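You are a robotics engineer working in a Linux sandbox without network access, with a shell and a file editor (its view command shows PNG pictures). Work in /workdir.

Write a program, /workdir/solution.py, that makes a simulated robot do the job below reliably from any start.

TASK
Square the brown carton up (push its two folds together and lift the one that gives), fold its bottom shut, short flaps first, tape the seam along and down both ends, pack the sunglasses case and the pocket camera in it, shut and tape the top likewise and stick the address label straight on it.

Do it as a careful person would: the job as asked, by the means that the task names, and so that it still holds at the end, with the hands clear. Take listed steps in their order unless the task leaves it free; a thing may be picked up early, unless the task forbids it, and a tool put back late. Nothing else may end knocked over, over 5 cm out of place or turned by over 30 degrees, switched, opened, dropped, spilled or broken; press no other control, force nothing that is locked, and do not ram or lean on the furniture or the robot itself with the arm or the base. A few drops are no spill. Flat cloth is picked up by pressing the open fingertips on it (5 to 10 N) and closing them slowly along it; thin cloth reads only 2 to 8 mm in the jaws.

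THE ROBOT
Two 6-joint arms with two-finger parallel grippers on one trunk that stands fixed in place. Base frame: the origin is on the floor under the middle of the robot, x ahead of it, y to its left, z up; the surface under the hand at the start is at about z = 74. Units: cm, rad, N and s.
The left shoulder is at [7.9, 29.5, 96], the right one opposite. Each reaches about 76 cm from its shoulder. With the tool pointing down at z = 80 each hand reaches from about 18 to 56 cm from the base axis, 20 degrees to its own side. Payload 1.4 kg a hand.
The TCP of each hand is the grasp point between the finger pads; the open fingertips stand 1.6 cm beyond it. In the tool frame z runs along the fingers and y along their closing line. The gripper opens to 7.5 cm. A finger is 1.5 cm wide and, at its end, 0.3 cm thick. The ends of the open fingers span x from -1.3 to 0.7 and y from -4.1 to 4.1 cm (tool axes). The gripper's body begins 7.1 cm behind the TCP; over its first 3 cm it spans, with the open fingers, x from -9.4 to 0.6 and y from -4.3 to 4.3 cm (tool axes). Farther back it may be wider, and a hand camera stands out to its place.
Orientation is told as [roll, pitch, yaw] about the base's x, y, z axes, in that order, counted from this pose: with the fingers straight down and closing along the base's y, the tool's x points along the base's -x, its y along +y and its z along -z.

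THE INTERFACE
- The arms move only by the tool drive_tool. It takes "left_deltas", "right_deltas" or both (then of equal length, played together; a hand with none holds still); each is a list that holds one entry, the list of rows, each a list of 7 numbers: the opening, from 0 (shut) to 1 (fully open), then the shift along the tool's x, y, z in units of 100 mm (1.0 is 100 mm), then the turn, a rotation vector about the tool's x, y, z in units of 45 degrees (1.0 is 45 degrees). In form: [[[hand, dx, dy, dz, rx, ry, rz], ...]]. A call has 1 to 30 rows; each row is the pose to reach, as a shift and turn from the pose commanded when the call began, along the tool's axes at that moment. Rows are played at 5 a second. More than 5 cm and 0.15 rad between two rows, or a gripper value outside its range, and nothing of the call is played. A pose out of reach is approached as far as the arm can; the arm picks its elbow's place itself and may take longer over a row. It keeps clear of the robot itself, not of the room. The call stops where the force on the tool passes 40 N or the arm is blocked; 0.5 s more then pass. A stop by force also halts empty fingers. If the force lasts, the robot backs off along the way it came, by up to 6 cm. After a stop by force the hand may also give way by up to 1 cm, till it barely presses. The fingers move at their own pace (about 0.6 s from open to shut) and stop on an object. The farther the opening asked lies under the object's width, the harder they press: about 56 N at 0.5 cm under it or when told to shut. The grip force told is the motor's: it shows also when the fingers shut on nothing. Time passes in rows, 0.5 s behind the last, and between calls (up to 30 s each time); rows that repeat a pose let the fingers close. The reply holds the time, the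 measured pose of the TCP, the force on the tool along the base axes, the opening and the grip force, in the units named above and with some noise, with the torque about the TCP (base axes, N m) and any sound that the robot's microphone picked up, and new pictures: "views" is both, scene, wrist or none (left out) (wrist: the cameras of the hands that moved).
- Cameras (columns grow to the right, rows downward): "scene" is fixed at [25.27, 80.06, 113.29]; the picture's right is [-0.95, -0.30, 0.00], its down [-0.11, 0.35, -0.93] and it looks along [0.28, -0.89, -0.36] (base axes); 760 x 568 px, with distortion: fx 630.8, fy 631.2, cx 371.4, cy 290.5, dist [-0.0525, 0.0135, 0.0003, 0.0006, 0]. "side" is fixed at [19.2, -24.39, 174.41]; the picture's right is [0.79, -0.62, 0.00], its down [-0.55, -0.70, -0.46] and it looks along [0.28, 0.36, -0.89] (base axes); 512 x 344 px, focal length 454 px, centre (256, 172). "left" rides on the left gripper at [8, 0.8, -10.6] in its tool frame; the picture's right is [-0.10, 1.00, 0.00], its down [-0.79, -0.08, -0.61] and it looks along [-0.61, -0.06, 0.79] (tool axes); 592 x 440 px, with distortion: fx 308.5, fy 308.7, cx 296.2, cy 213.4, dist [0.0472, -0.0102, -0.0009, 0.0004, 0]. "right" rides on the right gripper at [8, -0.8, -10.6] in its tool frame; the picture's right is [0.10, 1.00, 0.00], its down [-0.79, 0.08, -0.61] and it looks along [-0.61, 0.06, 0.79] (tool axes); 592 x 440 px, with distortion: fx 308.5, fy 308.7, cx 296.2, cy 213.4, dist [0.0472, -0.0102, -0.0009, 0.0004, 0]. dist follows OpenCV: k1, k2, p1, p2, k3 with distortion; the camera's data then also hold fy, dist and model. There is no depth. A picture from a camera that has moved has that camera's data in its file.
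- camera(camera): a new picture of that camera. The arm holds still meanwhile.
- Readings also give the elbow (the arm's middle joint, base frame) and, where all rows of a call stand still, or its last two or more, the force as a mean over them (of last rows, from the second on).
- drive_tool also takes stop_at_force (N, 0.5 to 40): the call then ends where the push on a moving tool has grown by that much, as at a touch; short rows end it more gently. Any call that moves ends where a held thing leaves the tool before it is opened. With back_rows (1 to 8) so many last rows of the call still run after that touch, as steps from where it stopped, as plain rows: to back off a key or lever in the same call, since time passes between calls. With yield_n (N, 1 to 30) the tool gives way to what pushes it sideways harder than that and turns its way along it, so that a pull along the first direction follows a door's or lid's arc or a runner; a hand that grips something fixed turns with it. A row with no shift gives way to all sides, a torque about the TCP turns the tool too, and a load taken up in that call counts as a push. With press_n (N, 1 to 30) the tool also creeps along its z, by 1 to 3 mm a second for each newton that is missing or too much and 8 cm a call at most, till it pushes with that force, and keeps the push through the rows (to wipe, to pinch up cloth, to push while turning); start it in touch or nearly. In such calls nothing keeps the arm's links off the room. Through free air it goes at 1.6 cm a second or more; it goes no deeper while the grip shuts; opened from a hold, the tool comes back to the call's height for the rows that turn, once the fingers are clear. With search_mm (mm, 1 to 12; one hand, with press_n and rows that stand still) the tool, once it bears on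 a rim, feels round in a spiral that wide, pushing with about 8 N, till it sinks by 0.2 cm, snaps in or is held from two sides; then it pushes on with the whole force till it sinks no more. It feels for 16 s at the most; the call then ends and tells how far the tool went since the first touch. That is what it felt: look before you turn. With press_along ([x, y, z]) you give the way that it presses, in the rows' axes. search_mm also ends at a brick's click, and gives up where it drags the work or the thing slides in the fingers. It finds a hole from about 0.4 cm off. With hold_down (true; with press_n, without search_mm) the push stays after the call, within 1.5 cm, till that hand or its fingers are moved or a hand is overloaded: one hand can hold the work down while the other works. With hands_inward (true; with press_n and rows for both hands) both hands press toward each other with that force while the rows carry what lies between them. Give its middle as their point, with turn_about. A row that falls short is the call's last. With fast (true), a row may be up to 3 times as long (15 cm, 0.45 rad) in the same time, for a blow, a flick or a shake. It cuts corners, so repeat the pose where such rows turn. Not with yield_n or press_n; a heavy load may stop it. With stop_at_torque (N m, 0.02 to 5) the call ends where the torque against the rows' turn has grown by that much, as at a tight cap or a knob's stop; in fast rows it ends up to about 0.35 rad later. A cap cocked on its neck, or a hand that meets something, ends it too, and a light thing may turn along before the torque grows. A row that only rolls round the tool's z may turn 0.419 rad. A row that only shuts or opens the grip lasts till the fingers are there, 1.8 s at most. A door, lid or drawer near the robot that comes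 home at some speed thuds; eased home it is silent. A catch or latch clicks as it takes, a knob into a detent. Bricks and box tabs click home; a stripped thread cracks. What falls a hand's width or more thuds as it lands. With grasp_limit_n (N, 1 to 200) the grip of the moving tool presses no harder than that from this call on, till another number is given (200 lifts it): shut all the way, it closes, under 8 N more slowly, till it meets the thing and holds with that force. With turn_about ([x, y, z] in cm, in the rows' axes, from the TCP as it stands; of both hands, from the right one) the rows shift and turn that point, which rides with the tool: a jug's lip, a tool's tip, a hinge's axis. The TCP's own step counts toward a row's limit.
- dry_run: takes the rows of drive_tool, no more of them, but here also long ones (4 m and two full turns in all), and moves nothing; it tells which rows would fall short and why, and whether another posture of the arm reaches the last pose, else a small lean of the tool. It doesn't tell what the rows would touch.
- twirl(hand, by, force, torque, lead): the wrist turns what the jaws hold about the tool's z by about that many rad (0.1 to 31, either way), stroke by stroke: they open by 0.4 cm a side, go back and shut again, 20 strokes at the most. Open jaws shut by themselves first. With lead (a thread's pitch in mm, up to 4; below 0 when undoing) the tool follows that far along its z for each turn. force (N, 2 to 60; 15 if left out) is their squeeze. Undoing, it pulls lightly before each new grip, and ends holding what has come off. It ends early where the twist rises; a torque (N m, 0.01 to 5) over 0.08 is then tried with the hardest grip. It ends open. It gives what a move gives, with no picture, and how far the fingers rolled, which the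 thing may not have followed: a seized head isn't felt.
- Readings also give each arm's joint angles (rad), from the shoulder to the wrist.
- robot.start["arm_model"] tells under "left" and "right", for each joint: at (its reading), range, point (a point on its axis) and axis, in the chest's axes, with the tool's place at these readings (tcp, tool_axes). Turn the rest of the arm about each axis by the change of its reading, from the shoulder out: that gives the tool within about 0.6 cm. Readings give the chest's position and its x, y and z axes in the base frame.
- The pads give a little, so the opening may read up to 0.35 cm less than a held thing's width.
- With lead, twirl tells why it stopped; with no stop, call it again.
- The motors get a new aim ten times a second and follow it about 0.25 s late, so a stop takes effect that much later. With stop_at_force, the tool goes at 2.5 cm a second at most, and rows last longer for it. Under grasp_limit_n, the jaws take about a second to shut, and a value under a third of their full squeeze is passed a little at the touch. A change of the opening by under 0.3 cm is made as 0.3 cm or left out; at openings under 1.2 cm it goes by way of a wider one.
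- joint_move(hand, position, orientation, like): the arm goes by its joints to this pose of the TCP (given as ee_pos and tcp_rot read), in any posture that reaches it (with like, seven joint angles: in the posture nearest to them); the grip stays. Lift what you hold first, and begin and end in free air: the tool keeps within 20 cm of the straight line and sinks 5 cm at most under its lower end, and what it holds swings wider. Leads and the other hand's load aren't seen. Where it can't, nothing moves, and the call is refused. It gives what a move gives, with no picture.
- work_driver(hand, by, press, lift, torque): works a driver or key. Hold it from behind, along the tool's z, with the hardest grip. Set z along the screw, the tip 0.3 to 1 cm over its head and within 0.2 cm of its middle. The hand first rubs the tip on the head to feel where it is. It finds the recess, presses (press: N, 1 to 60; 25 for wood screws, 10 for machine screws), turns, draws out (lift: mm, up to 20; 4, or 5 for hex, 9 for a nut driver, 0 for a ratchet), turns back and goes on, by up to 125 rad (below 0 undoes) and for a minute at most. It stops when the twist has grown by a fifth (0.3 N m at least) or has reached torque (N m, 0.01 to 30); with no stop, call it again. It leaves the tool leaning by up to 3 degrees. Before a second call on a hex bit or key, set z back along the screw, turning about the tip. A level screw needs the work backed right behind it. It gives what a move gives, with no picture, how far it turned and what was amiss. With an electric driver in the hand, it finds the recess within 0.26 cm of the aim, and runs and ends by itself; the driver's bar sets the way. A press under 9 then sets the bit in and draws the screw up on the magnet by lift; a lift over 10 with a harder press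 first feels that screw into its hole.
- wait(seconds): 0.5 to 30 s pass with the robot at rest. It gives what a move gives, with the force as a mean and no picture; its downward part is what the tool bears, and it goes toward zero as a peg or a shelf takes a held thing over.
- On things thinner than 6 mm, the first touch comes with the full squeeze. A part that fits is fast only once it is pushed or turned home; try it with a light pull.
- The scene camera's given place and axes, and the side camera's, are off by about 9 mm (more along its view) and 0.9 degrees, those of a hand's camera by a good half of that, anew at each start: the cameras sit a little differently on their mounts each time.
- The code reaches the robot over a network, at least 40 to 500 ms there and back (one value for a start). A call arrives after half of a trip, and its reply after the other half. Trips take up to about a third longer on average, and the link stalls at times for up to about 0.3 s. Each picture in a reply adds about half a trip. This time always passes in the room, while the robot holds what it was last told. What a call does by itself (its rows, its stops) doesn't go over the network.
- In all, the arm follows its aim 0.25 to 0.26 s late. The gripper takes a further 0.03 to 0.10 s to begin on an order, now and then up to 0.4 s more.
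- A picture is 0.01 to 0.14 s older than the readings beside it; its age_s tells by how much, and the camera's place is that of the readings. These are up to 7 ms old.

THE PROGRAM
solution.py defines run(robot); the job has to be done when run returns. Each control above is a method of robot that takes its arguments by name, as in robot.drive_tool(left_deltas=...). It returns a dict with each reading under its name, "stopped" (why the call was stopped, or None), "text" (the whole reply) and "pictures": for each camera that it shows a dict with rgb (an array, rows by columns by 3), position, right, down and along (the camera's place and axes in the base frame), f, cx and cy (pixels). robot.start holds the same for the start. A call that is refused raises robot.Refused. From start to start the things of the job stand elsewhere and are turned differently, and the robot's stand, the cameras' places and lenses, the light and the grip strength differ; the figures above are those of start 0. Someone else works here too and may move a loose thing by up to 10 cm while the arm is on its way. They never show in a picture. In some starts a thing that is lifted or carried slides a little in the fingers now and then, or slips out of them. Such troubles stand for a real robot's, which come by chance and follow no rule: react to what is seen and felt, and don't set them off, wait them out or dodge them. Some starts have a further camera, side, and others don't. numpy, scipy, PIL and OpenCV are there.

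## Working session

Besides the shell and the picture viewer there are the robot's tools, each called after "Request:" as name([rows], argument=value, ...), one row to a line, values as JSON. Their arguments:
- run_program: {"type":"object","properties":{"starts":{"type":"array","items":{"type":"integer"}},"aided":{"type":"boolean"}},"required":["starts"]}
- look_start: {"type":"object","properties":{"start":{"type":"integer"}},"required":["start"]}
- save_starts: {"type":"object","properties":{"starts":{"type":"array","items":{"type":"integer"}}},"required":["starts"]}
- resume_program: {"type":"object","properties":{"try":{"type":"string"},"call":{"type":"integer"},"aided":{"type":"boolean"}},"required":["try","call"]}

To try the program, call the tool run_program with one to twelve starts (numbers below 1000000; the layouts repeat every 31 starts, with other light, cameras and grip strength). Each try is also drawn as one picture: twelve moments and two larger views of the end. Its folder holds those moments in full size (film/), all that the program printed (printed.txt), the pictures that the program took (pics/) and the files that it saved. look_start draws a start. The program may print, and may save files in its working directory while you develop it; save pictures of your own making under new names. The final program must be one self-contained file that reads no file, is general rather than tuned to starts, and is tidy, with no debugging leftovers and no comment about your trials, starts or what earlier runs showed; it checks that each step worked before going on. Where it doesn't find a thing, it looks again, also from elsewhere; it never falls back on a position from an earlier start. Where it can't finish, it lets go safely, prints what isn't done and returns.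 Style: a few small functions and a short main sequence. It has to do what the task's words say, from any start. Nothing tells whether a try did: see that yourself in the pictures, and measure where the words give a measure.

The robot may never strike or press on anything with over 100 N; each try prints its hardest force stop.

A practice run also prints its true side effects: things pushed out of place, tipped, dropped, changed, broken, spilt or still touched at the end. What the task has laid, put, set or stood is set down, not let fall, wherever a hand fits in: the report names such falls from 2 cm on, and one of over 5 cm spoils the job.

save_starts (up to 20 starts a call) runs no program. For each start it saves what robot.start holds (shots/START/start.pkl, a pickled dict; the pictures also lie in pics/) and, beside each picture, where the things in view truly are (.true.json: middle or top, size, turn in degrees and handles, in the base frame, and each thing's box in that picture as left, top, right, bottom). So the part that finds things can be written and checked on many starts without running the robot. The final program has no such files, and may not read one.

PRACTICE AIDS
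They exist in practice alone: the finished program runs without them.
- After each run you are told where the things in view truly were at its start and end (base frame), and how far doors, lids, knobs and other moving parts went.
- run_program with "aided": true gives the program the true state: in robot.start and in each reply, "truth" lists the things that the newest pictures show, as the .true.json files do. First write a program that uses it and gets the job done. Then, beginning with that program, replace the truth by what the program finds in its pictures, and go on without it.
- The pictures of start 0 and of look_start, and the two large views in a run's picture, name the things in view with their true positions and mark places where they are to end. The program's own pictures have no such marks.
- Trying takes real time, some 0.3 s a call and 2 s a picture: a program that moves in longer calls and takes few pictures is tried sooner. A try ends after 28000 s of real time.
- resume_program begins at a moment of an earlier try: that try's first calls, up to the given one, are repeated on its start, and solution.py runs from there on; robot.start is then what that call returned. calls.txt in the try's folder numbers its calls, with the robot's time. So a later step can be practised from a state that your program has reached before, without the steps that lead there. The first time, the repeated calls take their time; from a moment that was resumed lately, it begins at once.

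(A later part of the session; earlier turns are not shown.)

View /workdir/tmp/m.png

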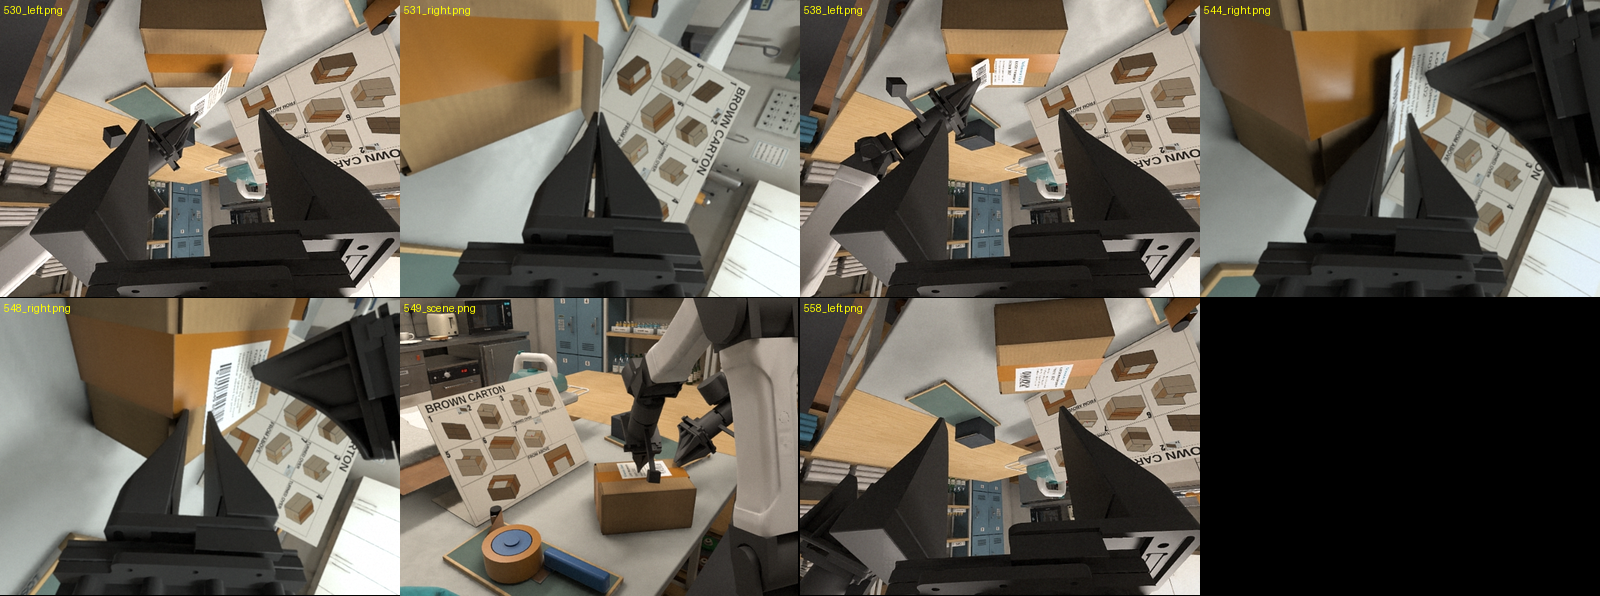

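```bash
cd /workdir; ls; wc -l src/*.py dev/*.py
```

```text
dev
pics
runs
shots
solution.py
src
start0
tmp
  356 src/a_core.py
    7 src/b_things.py
  334 src/c_steps.py
  152 src/d_taping.py
   80 src/e_packing.py
   59 dev/col.py
   11 dev/e1.py
   25 dev/e2.py
    8 dev/e3.py
   35 dev/e4.py
   10 dev/e5.py
   32 dev/e6.py
   20 dev/e7.py
   21 dev/e8.py
  111 dev/harness.py
   28 dev/kin.py
  314 dev/lib0.py
    4 dev/m.py
   11 dev/mont.py
   15 dev/reach.py
    5 dev/t1.py
   19 dev/t2.py
   29 dev/t3.py
   12 dev/t4.py
   24 dev/t5.py
   21 dev/t6.py
   15 dev/t7.py
   27 dev/viz.py
    3 dev/x1.py
   29 dev/x2.py
    5 dev/x3.py
    4 dev/x4.py
    7 dev/x5.py
   21 dev/x6.py
   22 dev/x7.py
 1876 total
```

```bash
cd /workdir; cat src/a_core.py src/b_things.py
```

```text
"""Make up the brown carton, pack it, tape it shut and label it.

Units are cm, degrees and N, in the robot's base frame.
"""
import itertools
import re
from typing import NamedTuple

import cv2
import numpy as np
from scipy.spatial.transform import Rotation

X, Y, Z = np.eye(3)
ZERO = np.zeros(3)
TABLE = 74.0


class Trouble(Exception):
    """A step did not work and could not be put right."""


# ---------------------------------------------------------------- geometry

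def vec(*parts):
    return np.array(parts, float)


def norm(v):
    return float(np.linalg.norm(v))


def unit(v):
    return np.asarray(v, float) / norm(v)


def cosd(angle):
    return np.cos(np.radians(angle))


def sind(angle):
    return np.sin(np.radians(angle))


def wrap(angle, period=360):
    return (angle + period / 2) % period - period / 2


def heading(v):
    return float(np.degrees(np.arctan2(v[1], v[0])))


def turn(axis, angle):
    x, y, z = axis
    K = np.array([[0, -z, y], [z, 0, -x], [-y, x, 0]])
    return np.eye(3) + sind(angle) * K + (1 - cosd(angle)) * K @ K


def rotvec(R):
    return Rotation.from_matrix(R).as_rotvec()


def matrix(rotation_vector):
    return Rotation.from_rotvec(rotation_vector).as_matrix()


class Frame(NamedTuple):
    """Where a thing is: a point of it and its axes."""
    p: np.ndarray
    R: np.ndarray

    def at(self, x=0.0, y=0.0, z=0.0):
        return self.p + self.R @ vec(x, y, z)

    def local(self, points):
        return (points - self.p) @ self.R

    def moved(self, x=0.0, y=0.0, z=0.0):
        return Frame(self.at(x, y, z), self.R)

    @property
    def yaw(self):
        return heading(self.R[:, 0])


def level(x, y, z, yaw):
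    return Frame(vec(x, y, z), turn(Z, yaw))


# ---------------------------------------------------------------- the arms

DOWN = np.diag([-1.0, 1.0, -1.0])
FINGERTIP, WRIST = vec(0, 0, 1.6), vec(-4.4, 0, -16.6)
UPPER_ARM, FOREARM, WRIST_LINK = 26.4, 25.23, 7.4
JOINT_LOW, JOINT_HIGH = vec(-140, -88, -20, -74.2, -88, -118), vec(140, 118, 161, 101.8, 88, 118)
JOINT_STIFFNESS = vec(140, 140, 140, 17.5, 17.5, 17.5)    # N cm per degree
WIDE = 7.5
DECK = (level(0, 0, 77, 0), vec(16, 60, 10))    # what the arms stand on


class Way(NamedTuple):
    """A pose for a hand's working point, with the jaws' opening and the force to push with."""
    p: np.ndarray
    R: np.ndarray
    grip: float = None
    push: np.ndarray = ZERO

    def shifted(self, by):
        return self._replace(p=self.p + by)

    def jaws(self, grip):
        return self._replace(grip=grip)

    def pushing(self, push):
        return self._replace(push=push)


def tool(azimuth, lean, roll=0.0):
    """Tool axes with the fingers leaning from straight down to point toward an azimuth."""
    return turn(Z, azimuth) @ turn(Y, -lean) @ turn(Z, roll) @ DOWN


def shoulder(side):
    return vec(6, 30 * side, 96)


def arm_joints(side, tcp, R):
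    """Joint angles for a pose, and by about how many degrees it lies within the arm's range."""
    wrist = tcp + R @ WRIST - shoulder(side)
    swing = heading(wrist)
    M = turn(Z, -swing) @ R @ DOWN
    pitch, roll = heading((M[2, 2], M[0, 2])), heading((M[1, 1], M[1, 0]))
    lean = -np.degrees(np.arcsin(np.clip(M[1, 2], -1, 1)))
    out, up = norm(wrist[:2]) - 2 + WRIST_LINK * sind(pitch), wrist[2] + WRIST_LINK * cosd(pitch)
    span = np.hypot(out, up)
    elbow = np.degrees(np.arccos(np.clip((span ** 2 - UPPER_ARM ** 2 - FOREARM ** 2) / (2 * UPPER_ARM * FOREARM), -1, 1)))
    lift = heading((up, out)) - heading((UPPER_ARM + FOREARM * cosd(elbow), FOREARM * sind(elbow)))
    q = vec(swing, lift, elbow, pitch + 180 - lift - elbow, lean, roll)
    return q, min((q - JOINT_LOW).min(), (JOINT_HIGH - q).min(), 4 * (UPPER_ARM + FOREARM - span))


def arm_chain(side, q):
    """The pose for joint angles, with a point on each joint's axis and the axes."""
    A = turn(Z, q[0])
    points = [shoulder(side), shoulder(side) + 2 * A[:, 0]]
    for length, slope in zip((UPPER_ARM, FOREARM, WRIST_LINK), np.cumsum(q[1:4])):
        points.append(points[-1] + length * A @ turn(Y, slope)[:, 2])
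    B = A @ turn(Y, q[1:4].sum() - 180)
    C = B @ turn(X, q[4])
    R = C @ turn(Z, q[5]) @ DOWN
    axes = [Z, A[:, 1], A[:, 1], A[:, 1], B[:, 0], C[:, 2]]
    return points[-1] - R @ WRIST, R, np.array(points + points[-1:]), np.array(axes)


def beads(start, end, radius, count):
    return np.column_stack([np.linspace(start, end, count), np.full(count, radius)])


def hand_beads(side, opening):
    """Balls (x, y, z, radius in tool axes) that fill the gripper, its camera and the wrist."""
    parts = [beads((-4.4, 0, -10), (-4.4, 0, -19), 3.0, 4), beads((1, 0, -10), (8, 0, -11), 1.0, 4),
             [(8.4, 0.8 * side, -11.2, 1.8)], beads((-8, 0, -7.2), (-0.8, 0, -7.2), 1.4, 4)]
    for s in (-1, 1):
        plate, finger = s * max(3.1, opening / 2 + 1.3), s * (opening / 2 + 0.2)
        parts += [beads((-8, plate, -7.2), (-0.8, plate, -7.2), 1.4, 4),
                  beads((-0.3, finger, 0), (-0.5, finger + 0.5 * s, -5), 0.6, 4),
                  beads((-1.9, finger, 0), (-8.4, finger + 0.5 * s, -5.5), 0.6, 6)]
    return np.vstack(parts)


def clearance(balls, blocks):
    """The least distance from balls to blocks, each a frame and its half sizes."""
    least = np.inf
    for frame, half in blocks:
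        d = np.abs(frame.local(balls[:, :3])) - half
        least = min(least, (np.linalg.norm(d.clip(0), axis=1) + d.max(1).clip(None, 0) - balls[:, 3]).min())
    return least


class Hand:
    """One arm: what it reads, what it was last told, and the point of it that does the work."""

    def __init__(self, rig, name, side):
        self.rig, self.name, self.side = rig, name, side
        self.point, self.load, self.load_at = FINGERTIP, 0.0, ZERO
        self.way, self.aside = Way(ZERO, DOWN, WIDE), False
        self.read(rig.robot.start)
        self.resync()

    def read(self, reply):
        self.tcp = np.array(reply[self.name + "_ee_pos"], float)
        self.R = Rotation.from_euler("xyz", reply[self.name + "_tcp_rot"]).as_matrix() @ DOWN
        self.opening = reply[self.name + "_gripper_width"]

    @property
    def p(self):
        return self.tcp + self.R @ self.point

    def resync(self):
        """After a stop the robot counts from where the hand is."""
        self.sent, self.bias = (self.tcp, self.R), ZERO
        self.way = Way(self.p, self.R, self.way.grip)

    def work_with(self, point=FINGERTIP, load=0.0, load_at=ZERO):
        """From now on ways are for this point (tool axes), and the arm bears this load."""
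        self.way = self.way.shifted(self.way.R @ (point - self.point))
        self.point, self.load, self.load_at = point, load, load_at

    def joints(self, way):
        return arm_joints(self.side, way.p - way.R @ self.point, way.R)

    def balls(self, way):
        """Balls that fill the hand at a way, and the wrist's motor that stands out behind it."""
        balls = hand_beads(self.side, way.grip or 0.0)
        _, _, points, axes = arm_chain(self.side, self.joints(way)[0])
        return np.vstack([np.column_stack([(balls[:, :3] - self.point) @ way.R.T + way.p, balls[:, 3]]),
                          beads(points[4] + 3 * axes[4], points[4] + 7.6 * axes[4], 2.9, 3)])

    def ease(self, ways, blocks=()):
        """1 if the ways are well in reach and clear of the blocks, under 0 if they are not at all."""
        return min(1.0, *(min(self.joints(w)[1] / 10, clearance(self.balls(w), blocks)) for w in ways))

    def command(self, way):
        """The pose to ask for, so that the soft joints come to rest at the way and push as it says."""
        q = self.joints(way)[0]
        tcp, R, points, axes = arm_chain(self.side, q)
        torque = np.cross(axes, tcp + R @ self.point - points) @ way.push
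        torque += np.cross(axes, tcp + R @ self.load_at - points) @ Z * self.load
        bent, bent_R = arm_chain(self.side, q + torque / JOINT_STIFFNESS)[:2]
        return way.p - way.R @ self.point + bent - tcp + self.bias, bent_R @ R.T @ way.R

    def between(self, a, b, share, by_joints):
        if by_joints:
            tcp, R = arm_chain(self.side, (1 - share) * self.joints(a)[0] + share * self.joints(b)[0])[:2]
            return Way(tcp + R @ self.point, R, b.grip)
        R = a.R @ matrix(share * rotvec(a.R.T @ b.R))
        return Way(a.p + share * (b.p - a.p), R, b.grip, a.push + share * (b.push - a.push))

    def rows_needed(self, a, b, step, by_joints):
        poses = [self.command(self.between(a, b, share, by_joints)) for share in np.linspace(0, 1, 5)]
        rates = [max(norm(p - p0) / step, norm(rotvec(R0.T @ R)) / 0.13) for (p0, R0), (p, R) in zip(poses, poses[1:])]
        return max(1, int(np.ceil(4 * max(rates))))

    def send(self, poses):
        """The poses as rows, which count from the pose that was sent last."""
        (p0, R0), self.sent = self.sent, poses[-1][:2]
        return [[[float(grip / WIDE), *(R0.T @ (p - p0) / 10).tolist(), *(rotvec(R0.T @ R) * 4 / np.pi).tolist()] for p, R, grip in poses]]

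    def lag(self):
        """How far the hand is behind its way in the direction it pushes in."""
        return float((self.way.p - self.p) @ unit(self.way.push))

    def miss(self):
        """By how much the hand is off its way, leaving out the direction it pushes in."""
        return self.way.p - self.p - (self.lag() * unit(self.way.push) if self.way.push.any() else ZERO)

    def move(self, *ways, **options):
        return self.rig.move({self: list(ways)}, **options)

    def settle(self, way, **options):
        return self.rig.settle({self: way}, **options)

    def set_jaws(self, grip, **options):
        return self.move(self.way.jaws(grip), hold=2, **options)


class Rig:
    """Both arms, moved along ways."""

    def __init__(self, robot):
        self.robot, self.heard = robot, ""
        self.left, self.right = self.hands = Hand(self, "left", 1), Hand(self, "right", -1)

    def call(self, name, **arguments):
        reply = getattr(self.robot, name)(**arguments)
        self.heard += f" {reply.get('heard') or ''}"
        if "left_ee_pos" in reply:
            for hand in self.hands:
                hand.read(reply)
        return reply

    def move(self, plans, step=3.5, hold=0, steer=0.0, by_joints=False, **options):
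        """Play each hand's ways together. With steer, that share of the miss is made up for from then on."""
        plans = {hand: [ways] if isinstance(ways, Way) else ways for hand, ways in plans.items()}
        rows = {hand: [] for hand in plans}
        for k in range(max(map(len, plans.values()))):
            goals = {hand: ways[min(k, len(ways) - 1)] for hand, ways in plans.items()}
            goals = {hand: way.jaws(hand.way.grip) if way.grip is None else way for hand, way in goals.items()}
            count = max(hand.rows_needed(hand.way, goal, step, by_joints) for hand, goal in goals.items())
            for hand, goal in goals.items():
                rows[hand] += [hand.between(hand.way, goal, (i + 1) / count, by_joints) for i in range(count)]
                hand.way = goal
        went = self.play({hand: ways + ways[-1:] * hold for hand, ways in rows.items()}, options)
        for hand in plans:
            hand.bias = np.clip(hand.bias + steer * hand.miss(), -3, 3)
        return went

    def play(self, rows, options):
        rows = {hand: self.within_limits(hand, ways) for hand, ways in rows.items()}
        length = max(map(len, rows.values()))
        for first in range(0, length, 30):
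            parts = {hand: (poses + poses[-1:] * length)[first:min(first + 30, length)] for hand, poses in rows.items()}
            reply = self.call("drive_tool", **{hand.name + "_deltas": hand.send(part) for hand, part in parts.items()}, **options)
            fell_short = re.search(r"out of reach.*?row (\d+)", reply["text"])
            for hand, part in parts.items():
                if reply["stopped"]:
                    hand.resync()
                elif fell_short:
                    hand.sent = part[int(fell_short[1]) - 1][:2]
            if reply["stopped"] or fell_short:
                return False
        return True

    @staticmethod
    def within_limits(hand, ways):
        """The poses to send for these ways, with more put in where a step would be too long."""
        poses, (p0, R0) = [], hand.sent
        for way in ways:
            p, R = hand.command(way)
            swing = rotvec(R0.T @ R)
            count = int(max(norm(p - p0) / 4.8, norm(swing) / 0.145)) + 1
            poses += [(p0 + (p - p0) * i / count, R0 @ matrix(swing * i / count), way.grip) for i in range(1, count + 1)]
            p0, R0 = p, R
        return poses

    def settle(self, goals, within=0.2, tries=3, **options):
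        """Go to the ways and correct until the readings agree with them."""
        for _ in range(tries):
            if not self.move(goals, hold=1, steer=0.8, **options):
                return False
            if all(norm(hand.miss()) < within for hand in goals):
                break
        return True

    def travel(self, plans):
        """A long way through free air."""
        for hand in plans:
            hand.bias = ZERO
        if not self.move(plans, by_joints=True):
            raise Trouble("an arm was stopped on its way")
        for hand in plans:
            if not hand.load and (norm(hand.miss()) > 1 or norm(rotvec(hand.R.T @ hand.way.R)) > 0.05):
                self.call("wait", seconds=1)
                hand.resync()


def easiest(options, ease):
    """The first of the options that is easy enough, or else the easiest."""
    best, best_ease = None, -np.inf
    for option in options:
        value = ease(*option)
        if value > best_ease:
            best, best_ease = option, value
        if value >= 1:
            break
    return best


# ---------------------------------------------------------------- the things

LONG, SHORT, HIGH, FLAP, BOARD = 20.0, 14.0, 10.1, 7.0, 0.35    # the carton
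CARTON = vec(SHORT / 2 + BOARD, LONG / 2 + BOARD, HIGH / 2 + BOARD)
TAPING_YAW = -42.0
```

```bash
cd /workdir; cat src/c_steps.py
```

```text
# ---------------------------------------------------------------- making up the carton

def rest_way(hand, swing=-40):
    """Where a hand waits: swung in, with its camera on the work, or swung out of the other's way."""
    azimuth = swing * hand.side
    return Way(shoulder(hand.side) + turn(Z, azimuth) @ vec(24, 0, 11), tool(azimuth, 30), WIDE)


def resting(hand):
    return norm(hand.way.p - rest_way(hand).p) < 1


def above(hand, way, height):
    """A way raised to a height, and leaning outward as far as the arm's reach needs there."""
    way = way.shifted(max(0, height - way.p[2]) * Z).pushing(ZERO)
    axis = np.cross(unit((way.p - shoulder(hand.side)) * (1, 1, 0)), Z)
    options = [(way._replace(R=turn(axis, angle) @ way.R),) for angle in range(0, 70, 5)]
    return easiest(options, lambda raised: hand.ease([raised]))[0]


def withdraw(job, *hands, height=103):
    job.rig.move({hand: above(hand, hand.way, height) for hand in hands})
    job.rig.travel({hand: rest_way(hand) for hand in job.rig.hands if hand in hands or hand.aside})
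    for hand in job.rig.hands:
        hand.aside = False


def approach(job, goals, height=103):
    """Bring hands over their goals and down to them, a resting hand making room."""
    plans = {hand: above(hand, way, height) for hand, way in goals.items()}
    for hand in job.rig.hands:
        hand.aside = hand not in goals and (hand.aside or resting(hand))
        if hand.aside:
            plans[hand] = rest_way(hand, 15)
    job.rig.travel(plans)
    job.rig.move(goals, hold=1, steer=0.8)


def fold_ways(job, flat):
    """Each hand's shut fingertips on the table at its fold, leaning so as to clear what stands beside it."""
    def way(hand, x, lean, out):
        fold = LONG / 2 if hand.side > 0 else -LONG / 2 - SHORT
        return Way(flat.at(x, fold), flat.R @ turn(Y, -out) @ turn(X, -hand.side * lean) @ DOWN, 0)

    def best(hand, x):
        def ease(lean, out):
            low = way(hand, x, lean, out)
            high = low.shifted(flat.R @ vec(0, 2, 14)) if hand.side < 0 else low
            return hand.ease([low.shifted(0.7 * hand.side * flat.R[:, 1]), high], job.blocks())
        option = easiest([(lean, out) for lean in (19, 14) for out in (10, 20, 30, 38)], ease)
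        return ease(*option), way(hand, x, *option)
    places = (-1, -3, 1, -4.5, 3, -7, -9)
    left, right = ({x: best(hand, x) for x in places} for hand in job.rig.hands)
    pairs = [(a, b) for b in places[:5] for a in places if abs(a - b) <= 4.5]
    a, b = easiest(sorted(pairs, key=lambda pair: abs(pair[0] - pair[1])), lambda a, b: min(left[a][0], right[b][0]))
    return {job.rig.left: left[a][1], job.rig.right: right[b][1]}


def meet_folds(job, flat, height):
    """Feel for the table, then close in on the folds with the right fingertip level with its crease."""
    rig, left, right = job.rig, job.rig.left, job.rig.right
    across, ways = flat.R[:, 1], fold_ways(job, flat)
    beside = {hand: way.shifted(0.9 * hand.side * across) for hand, way in ways.items()}
    approach(job, {hand: way.shifted(2.5 * Z) for hand, way in beside.items()}, 92)
    rig.move({hand: way.shifted(-0.9 * Z) for hand, way in beside.items()}, step=1, hold=2)
    ways = {hand: way.shifted((hand.p[2] - TABLE) * Z) for hand, way in ways.items()}
    for ahead in (-0.9, -0.6, -0.3, 0, 0.3):
        rig.move({left: ways[left].shifted(-ahead * across).pushing(-2 * across - 4 * Z),
                  right: ways[right].shifted(ahead * across + height * Z).pushing(across)}, step=0.4, hold=1)
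        right.bias = right.bias + 0.9 * right.miss()
    return ways[left]._replace(p=left.p), ways[right]._replace(p=right.p)


def open_fold(job, flat, height, force):
    """Push the folds together and lift the right one. Tells "open", "locked" or "slipped"."""
    rig, left, right = job.rig, job.rig.left, job.rig.right
    low, fold = meet_folds(job, flat, height)

    def push(angle, newtons, slide=0.0):
        top = fold.shifted(flat.R @ vec(0, 13.3 - 13.3 * cosd(angle) - slide, 13.3 * max(0, sind(angle) - 0.035)))
        foot = low.shifted(-slide * flat.R[:, 1])
        line = newtons * unit(top.p - foot.p)
        rig.move({left: foot.pushing(line * (1, 1, 0) - 4 * Z), right: top.pushing(-line)}, step=0.5, hold=1)
        job.note("push", angle, newtons, norm(left.p - right.p))
        return norm(left.p - right.p)
    span = push(0, 7)
    outcome = "slipped"
    if span > norm(low.p - fold.p) - 2.5 and all(push(13, newtons) > span - 3 for newtons in (8, 14, force)):
        push(20, 13), push(28, 11)
        outcome = "open" if push(40, 7) < span - 1.0 else "locked"
    if outcome == "open":
        for angle, newtons, slide in ((52, 6, 3), (70, 4, 7), (85, 3, 11)):
            push(angle, newtons, slide)
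    else:
        push(4, 3)
        rig.move({hand: hand.way.pushing(ZERO).shifted(3 * Z + 0.5 * hand.side * flat.R[:, 1]) for hand in rig.hands})
        withdraw(job, left, right)
    return outcome


def crease_walls(job, flat):
    """Bend the opened walls past square, so that they spring back to it."""
    rig, left, right = job.rig, job.rig.left, job.rig.right
    tube = flat.moved(y=flat.local(left.p)[1] - LONG / 2 - 0.3)
    x = tube.local(right.p)[0]
    feet = [(Way(left.way.p + 0.3 * Z, flat.R @ turn(Y, -out) @ turn(X, -48) @ DOWN, 0, flat.R @ vec(0, -3, -3)),) for out in (0, 10, 20)]
    foot, = easiest(feet, lambda way: left.ease([way]))
    R = turn(flat.R[:, 0], 12) @ right.way.R

    def wall(angle, force):
        slope = turn(X, -angle)
        return Way(tube.at(x, -LONG / 2, BOARD) + tube.R @ slope @ vec(0, -12.5, -0.4), R, 0, force * tube.R @ slope @ Z)
    left.move(foot)
    for angle in (100, 112, 125, 135):
        right.move(wall(angle, 4), step=1, hold=1, steer=0.5)
        job.note("crease", angle)
    right.move(wall(138, 6), hold=10)
    job.note("crease", 138)
    rig.move({right: [wall(120, 0), wall(100, 0), wall(80, 0).shifted(tube.R @ vec(0, -1.5, 2))],
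              left: [foot, foot, foot.pushing(ZERO).shifted(tube.R @ vec(0, 3, 2))]}, step=1.5)
    left.move(above(left, left.way.shifted(tube.R @ vec(0, 2, 0)), 88))
    withdraw(job, left, right)
    return tube


def square_up(job):
    height, force = 0.5, 20
    for _ in range(6):
        flat = job.find_flat()
        outcome = open_fold(job, flat, height, force)
        job.note(outcome)
        if outcome == "open":
            job.carton = crease_walls(job, flat)
            return
        height, force = (height + 0.2, min(force + 2, 24)) if outcome == "locked" else (height - 0.25, force)
    raise Trouble("the carton's fold did not give")


def flap_grip(spot, lean, along=0.0, tilt=90.0):
    """The far long flap of an upright carton (tilt 90), or the upper one of a lying carton (0), in the jaws."""
    R = spot.R @ turn(Y, tilt - 90)
    return Way(spot.p + R @ vec(SHORT / 2 + BOARD / 2, along, HIGH / 2 + FLAP - 3), R @ tool(90, lean))


def stand_up(job, spot, foot):
    """Take the lying carton by its upper flap and stand it on a spot. foot: its lower end's length."""
    hand, tube = job.rig.right, job.find_lying()
    middle = tube.moved(z=SHORT / 2 + BOARD)

    def path(lean, along, first):
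        ways = [flap_grip(middle, lean, along, 0)._replace(R=flap_grip(middle, lean, along, first).R)]
        for tilt in np.linspace(first, 90, 5):
            share = (tilt - first) / (90 - first)
            x, y, _ = tube.p + share * (spot.p - tube.p)
            z = TABLE + (HIGH / 2 + foot) * sind(tilt) + (SHORT / 2 + BOARD) * cosd(tilt) + 2 * min(1, 4 * share)
            ways.append(flap_grip(level(x, y, z, tube.yaw + share * (spot.yaw - tube.yaw)), lean, along, tilt))
        ways[1] = ways[1]._replace(p=ways[0].p + 3.5 * Z)
        return [ways[0].shifted(-5 * ways[0].R[:, 2])] + ways
    options = [(lean, along, first) for first in (15, 25, 35) for lean in (40, 30, 50, 60) for along in (0, -3, 3)]
    before, start, lifted, *ways = path(*easiest(options, lambda *option: hand.ease(path(*option), [DECK])))
    approach(job, {hand: before.jaws(5.5)})
    hand.move(start, step=2, hold=1)
    job.note("at flap")
    hand.move(start.jaws(1.8), lifted.jaws(0), step=1, hold=3, grasp_limit_n=25)
    job.note("pinched")
    hand.move(*ways, step=2.5, hold=1, steer=0.8)
    job.note("upright")
    hand.move(ways[-1].shifted(-2.3 * Z), step=1, hold=1)
    hand.set_jaws(3)
    hand.move(hand.way.shifted(-5 * hand.way.R[:, 2]))
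    withdraw(job, hand)
    job.carton = spot.moved(z=foot + HIGH)


def bend_short_flap(job, end, start, goal):
    """Pinch a short flap and bend it. Inward it ends between the long ones, which keeps the carton square."""
    box, sense = job.find_upright(), np.sign(goal)

    def way(angle, reach, lean, out):
        hinge = box.at(0, end * LONG / 2)
        return Way(hinge + box.R @ turn(X, end * angle) @ vec(-1.5, 0, reach), box.R @ turn(X, end * lean) @ tool(0, out))

    def path(out):
        first = start + 15 * sense
        bends = [(angle, 4.5, angle) for angle in (*np.linspace(first, goal, 5)[1:], 0.57 * goal)]
        return [way(*w, out) for w in ((start, 10, first + 7 * sense), (start, 4.5, first), (start + 12 * sense, 4.5, first), *bends, (0.54 * goal, 11, 0.54 * goal))]
    hands = job.rig.hands[::-int(end * np.sign(start + goal))]
    hand, out = easiest([(hand, out) for out in (28, 20, 36, 10) for hand in hands], lambda hand, out: hand.ease(path(out), job.blocks()))
    over, down, pinch, *bend, back, free = path(out)
    approach(job, {hand: over.jaws(4.5)})
    hand.move(down, step=2, hold=1)
    hand.move(pinch.jaws(0), hold=3, grasp_limit_n=20)
    job.note("pinched", hand.name, out)
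    hand.move(*bend, hold=1)
    job.note("bent")
    hand.move(back)
    hand.set_jaws(3)
    hand.move(free)
    withdraw(job, hand)


def on_flap(hinge, inward, angle, reach, force, gap=0.6):
    """The point on the outer face of a flap that is folded by an angle, and a push against it there."""
    along, outward = cosd(angle) * Z + sind(angle) * inward, sind(angle) * Z - cosd(angle) * inward
    return hinge + reach * along + gap * outward, -force * outward


def push_flaps(job, steps):
    """Fold two facing flaps in step, pushing harder on one that lags, and give the creases time to set."""
    rig = job.rig
    extra = dict.fromkeys(rig.hands, 0.0)
    for plans in steps + steps[-1:] * 2:
        rig.move({hand: way.pushing(way.push + extra[hand] * unit(way.push)) for hand, way in plans.items()}, step=1, steer=0.4)
        extra = {hand: np.clip(extra[hand] + 2 * (hand.lag() - 0.3), -2, 6) for hand in rig.hands}
        job.note("flaps", *extra.values())
    rig.call("wait", seconds=30)
    job.note("pressed")


def fold_short_flaps(job):
    for end in (1, -1):
        bend_short_flap(job, end, 0, 62)
    rig, box = job.rig, job.find_upright()

    def ways(angle, reach, force, gap=0.6, lean=None):
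        plans = {}
        for hand in rig.hands:
            p, push = on_flap(box.at(0, hand.side * LONG / 2), -hand.side * box.R[:, 1], angle, reach, force, gap)
            plans[hand] = Way(p, box.R @ tool(-90 * hand.side, lean or 48 - angle / 10), 4.5, push)
        return plans
    approach(job, ways(10, 5.5, 0, 3.5))
    push_flaps(job, [ways(angle, np.interp(angle, (40, 100), (5.5, 4.8)), 2.5 + angle / 50) for angle in (20, 40, 60, 80, 100, 115, 130)] + [ways(140, 4.8, 8)])
    for plans in (ways(100, 4.8, 0, lean=34), ways(45, 4.8, 0, 2, 34), ways(10, 9, 0, 2, 34)):
        rig.move(plans, step=1.5)
    withdraw(job, *rig.hands)


def drag_to(job, spot, near_enough=1.5):
    """Slide the open carton to a spot by one of its long flaps."""
    hand, box = job.rig.right, job.find_upright()
    goal = spot.moved(z=box.p[2] - TABLE)
    if norm(goal.p - box.p) < near_enough and abs(goal.yaw - box.yaw) < 7:
        return

    def path(back, lean):
        start, end = (flap_grip(frame.moved(-back, 0, -HIGH / 2), lean, -2) for frame in (box, goal))
        return [start.shifted(5 * Z), start, end.shifted(0.2 * Z), end.shifted(5 * Z)]
    options = itertools.product((0, SHORT + BOARD), (35, 45, 55, 25, 15))
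    over, start, end, free = path(*easiest(options, lambda *option: hand.ease(path(*option), [DECK])))
    approach(job, {hand: over.jaws(5)})
    hand.move(start, step=2, hold=1)
    hand.set_jaws(0, grasp_limit_n=20)
    hand.move(end, step=2, hold=1)
    hand.set_jaws(3.5)
    hand.move(free)
    withdraw(job, hand)
    job.carton = goal


def fold_long_flaps(job):
    rig, box = job.rig, job.find_upright()
    axes = {rig.left: box.R @ tool(0, 50), rig.right: box.R @ tool(125, 50, -20)}

    def ways(angle, reach, force, gap=0.6):
        plans = {}
        for hand in rig.hands:
            hinge = box.at(-hand.side * SHORT / 2, hand.side * np.interp(angle, (68, 92), (0, 1.5)), BOARD / 2)
            p, push = on_flap(hinge, hand.side * box.R[:, 0], angle, reach, force, gap)
            plans[hand] = Way(p, axes[hand], 0, push)
        return plans
    approach(job, ways(0, 5.7, 0, 3.5))
    push_flaps(job, [ways(angle, 5.7, min(8, 3 + angle / 8)) for angle in (5, 20, 32, 44, 56, 68, 80)] + [ways(92, 5.7, 11)])
    for plans in (ways(70, 5.7, 2), ways(50, 6, 0, 1), ways(40, 8, 0, 3)):
        rig.move(plans, step=1.5)
    withdraw(job, *rig.hands)



def on_short_wall(hand, middle, R, force=0.0, gap=0.0):
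    inward = -hand.side * middle.R[:, 1]
    return Way(middle.p - (LONG / 2 + BOARD + gap) * inward, R, 0, force * inward)


def carry_between(job, places, axes, force):
    """Clamp the carton's short walls between two fingertips and take the point midway through the places."""
    rig, gap = job.rig, 0.0

    def held(k, **options):
        return {hand: on_short_wall(hand, places[k], axes[hand][k], **options) for hand in rig.hands}
    approach(job, held(0, gap=2.8))
    for _ in range(2):
        rig.move(held(0, force=force, gap=gap), step=1, hold=2)
        gap += (norm(rig.left.p - rig.right.p) - norm(rig.left.way.p - rig.right.way.p)) / 2
        job.note("held", gap)
    for k in range(1, len(places)):
        rig.move(held(k, force=force, gap=gap), step=1.2, hold=1, steer=0.4)
        job.note("carried")
    rig.move(held(-1, gap=2.8), step=1)
    withdraw(job, *rig.hands)


def turn_back(job):
    """Slide the shut carton round until it faces the robot again."""
    start, end = job.find_upright().moved(z=-HIGH / 2), job.spot.at(4, 2)
    places = [level(*(start.p + share * (end - start.p))[:2], start.p[2], (1 - share) * start.yaw) for share in np.linspace(0, 1, 5)]

    def ease(hand, R):
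        return min(hand.ease([on_short_wall(hand, place, R, gap=gap) for gap in (1.5, 2.8)], [(place, CARTON), DECK]) for place in places[::4])
    axes = {hand: [max((tool(-azimuth * hand.side, lean, roll) for azimuth in (60, 75, 90, 105) for lean in (35, 45, 55) for roll in range(-90, 91, 30)),
                       key=lambda R: ease(hand, R))] * len(places) for hand in job.rig.hands}
    carry_between(job, places, axes, 3)
    job.carton = places[-1].moved(z=HIGH / 2)


def lay_on_side(job):
    """Lift the carton by its near side, so that it swings over, and lay it down with its open end toward the robot."""
    start, hands = job.find_upright().moved(-4.5, 0, -HIGH / 2 - 1), job.rig.hands
    shares, heights = (0, 0.2, 0.45, 0.75, 1, 1, 1), TABLE + vec(start.p[2] - TABLE, 13.5, 16, 18, 18.5, 14.5, 11.6)

    def plan(dx, dy):
        end = job.spot.at(dx, dy)
        places = [level(*(start.p + share * (end - start.p))[:2], z, (1 - share) * start.yaw) for share, z in zip(shares, heights)]

        def rolled(hand, lean):
            return [turn(Y, 60 * share - lean) @ turn(X, -45 * hand.side) @ DOWN for share in shares]

        def ease(hand, axes):
            return hand.ease([on_short_wall(hand, place, R, gap=2.8) for place, R in zip(places, axes)], job.blocks() + [DECK])
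        axes = {hand: easiest([(rolled(hand, lean),) for lean in (50, 60, 40, 68)], lambda axes: ease(hand, axes))[0] for hand in hands}
        return places, axes, min(ease(hand, axes[hand]) for hand in hands)
    places, axes, _ = easiest((plan(dx, dy) for dy in (3, 0, 7, 11) for dx in (7, 4, 1)), lambda places, axes, ease: ease)
    carry_between(job, places, axes, 7)
    job.carton = level(*(places[-1].p + X)[:2], TABLE, 0)
```

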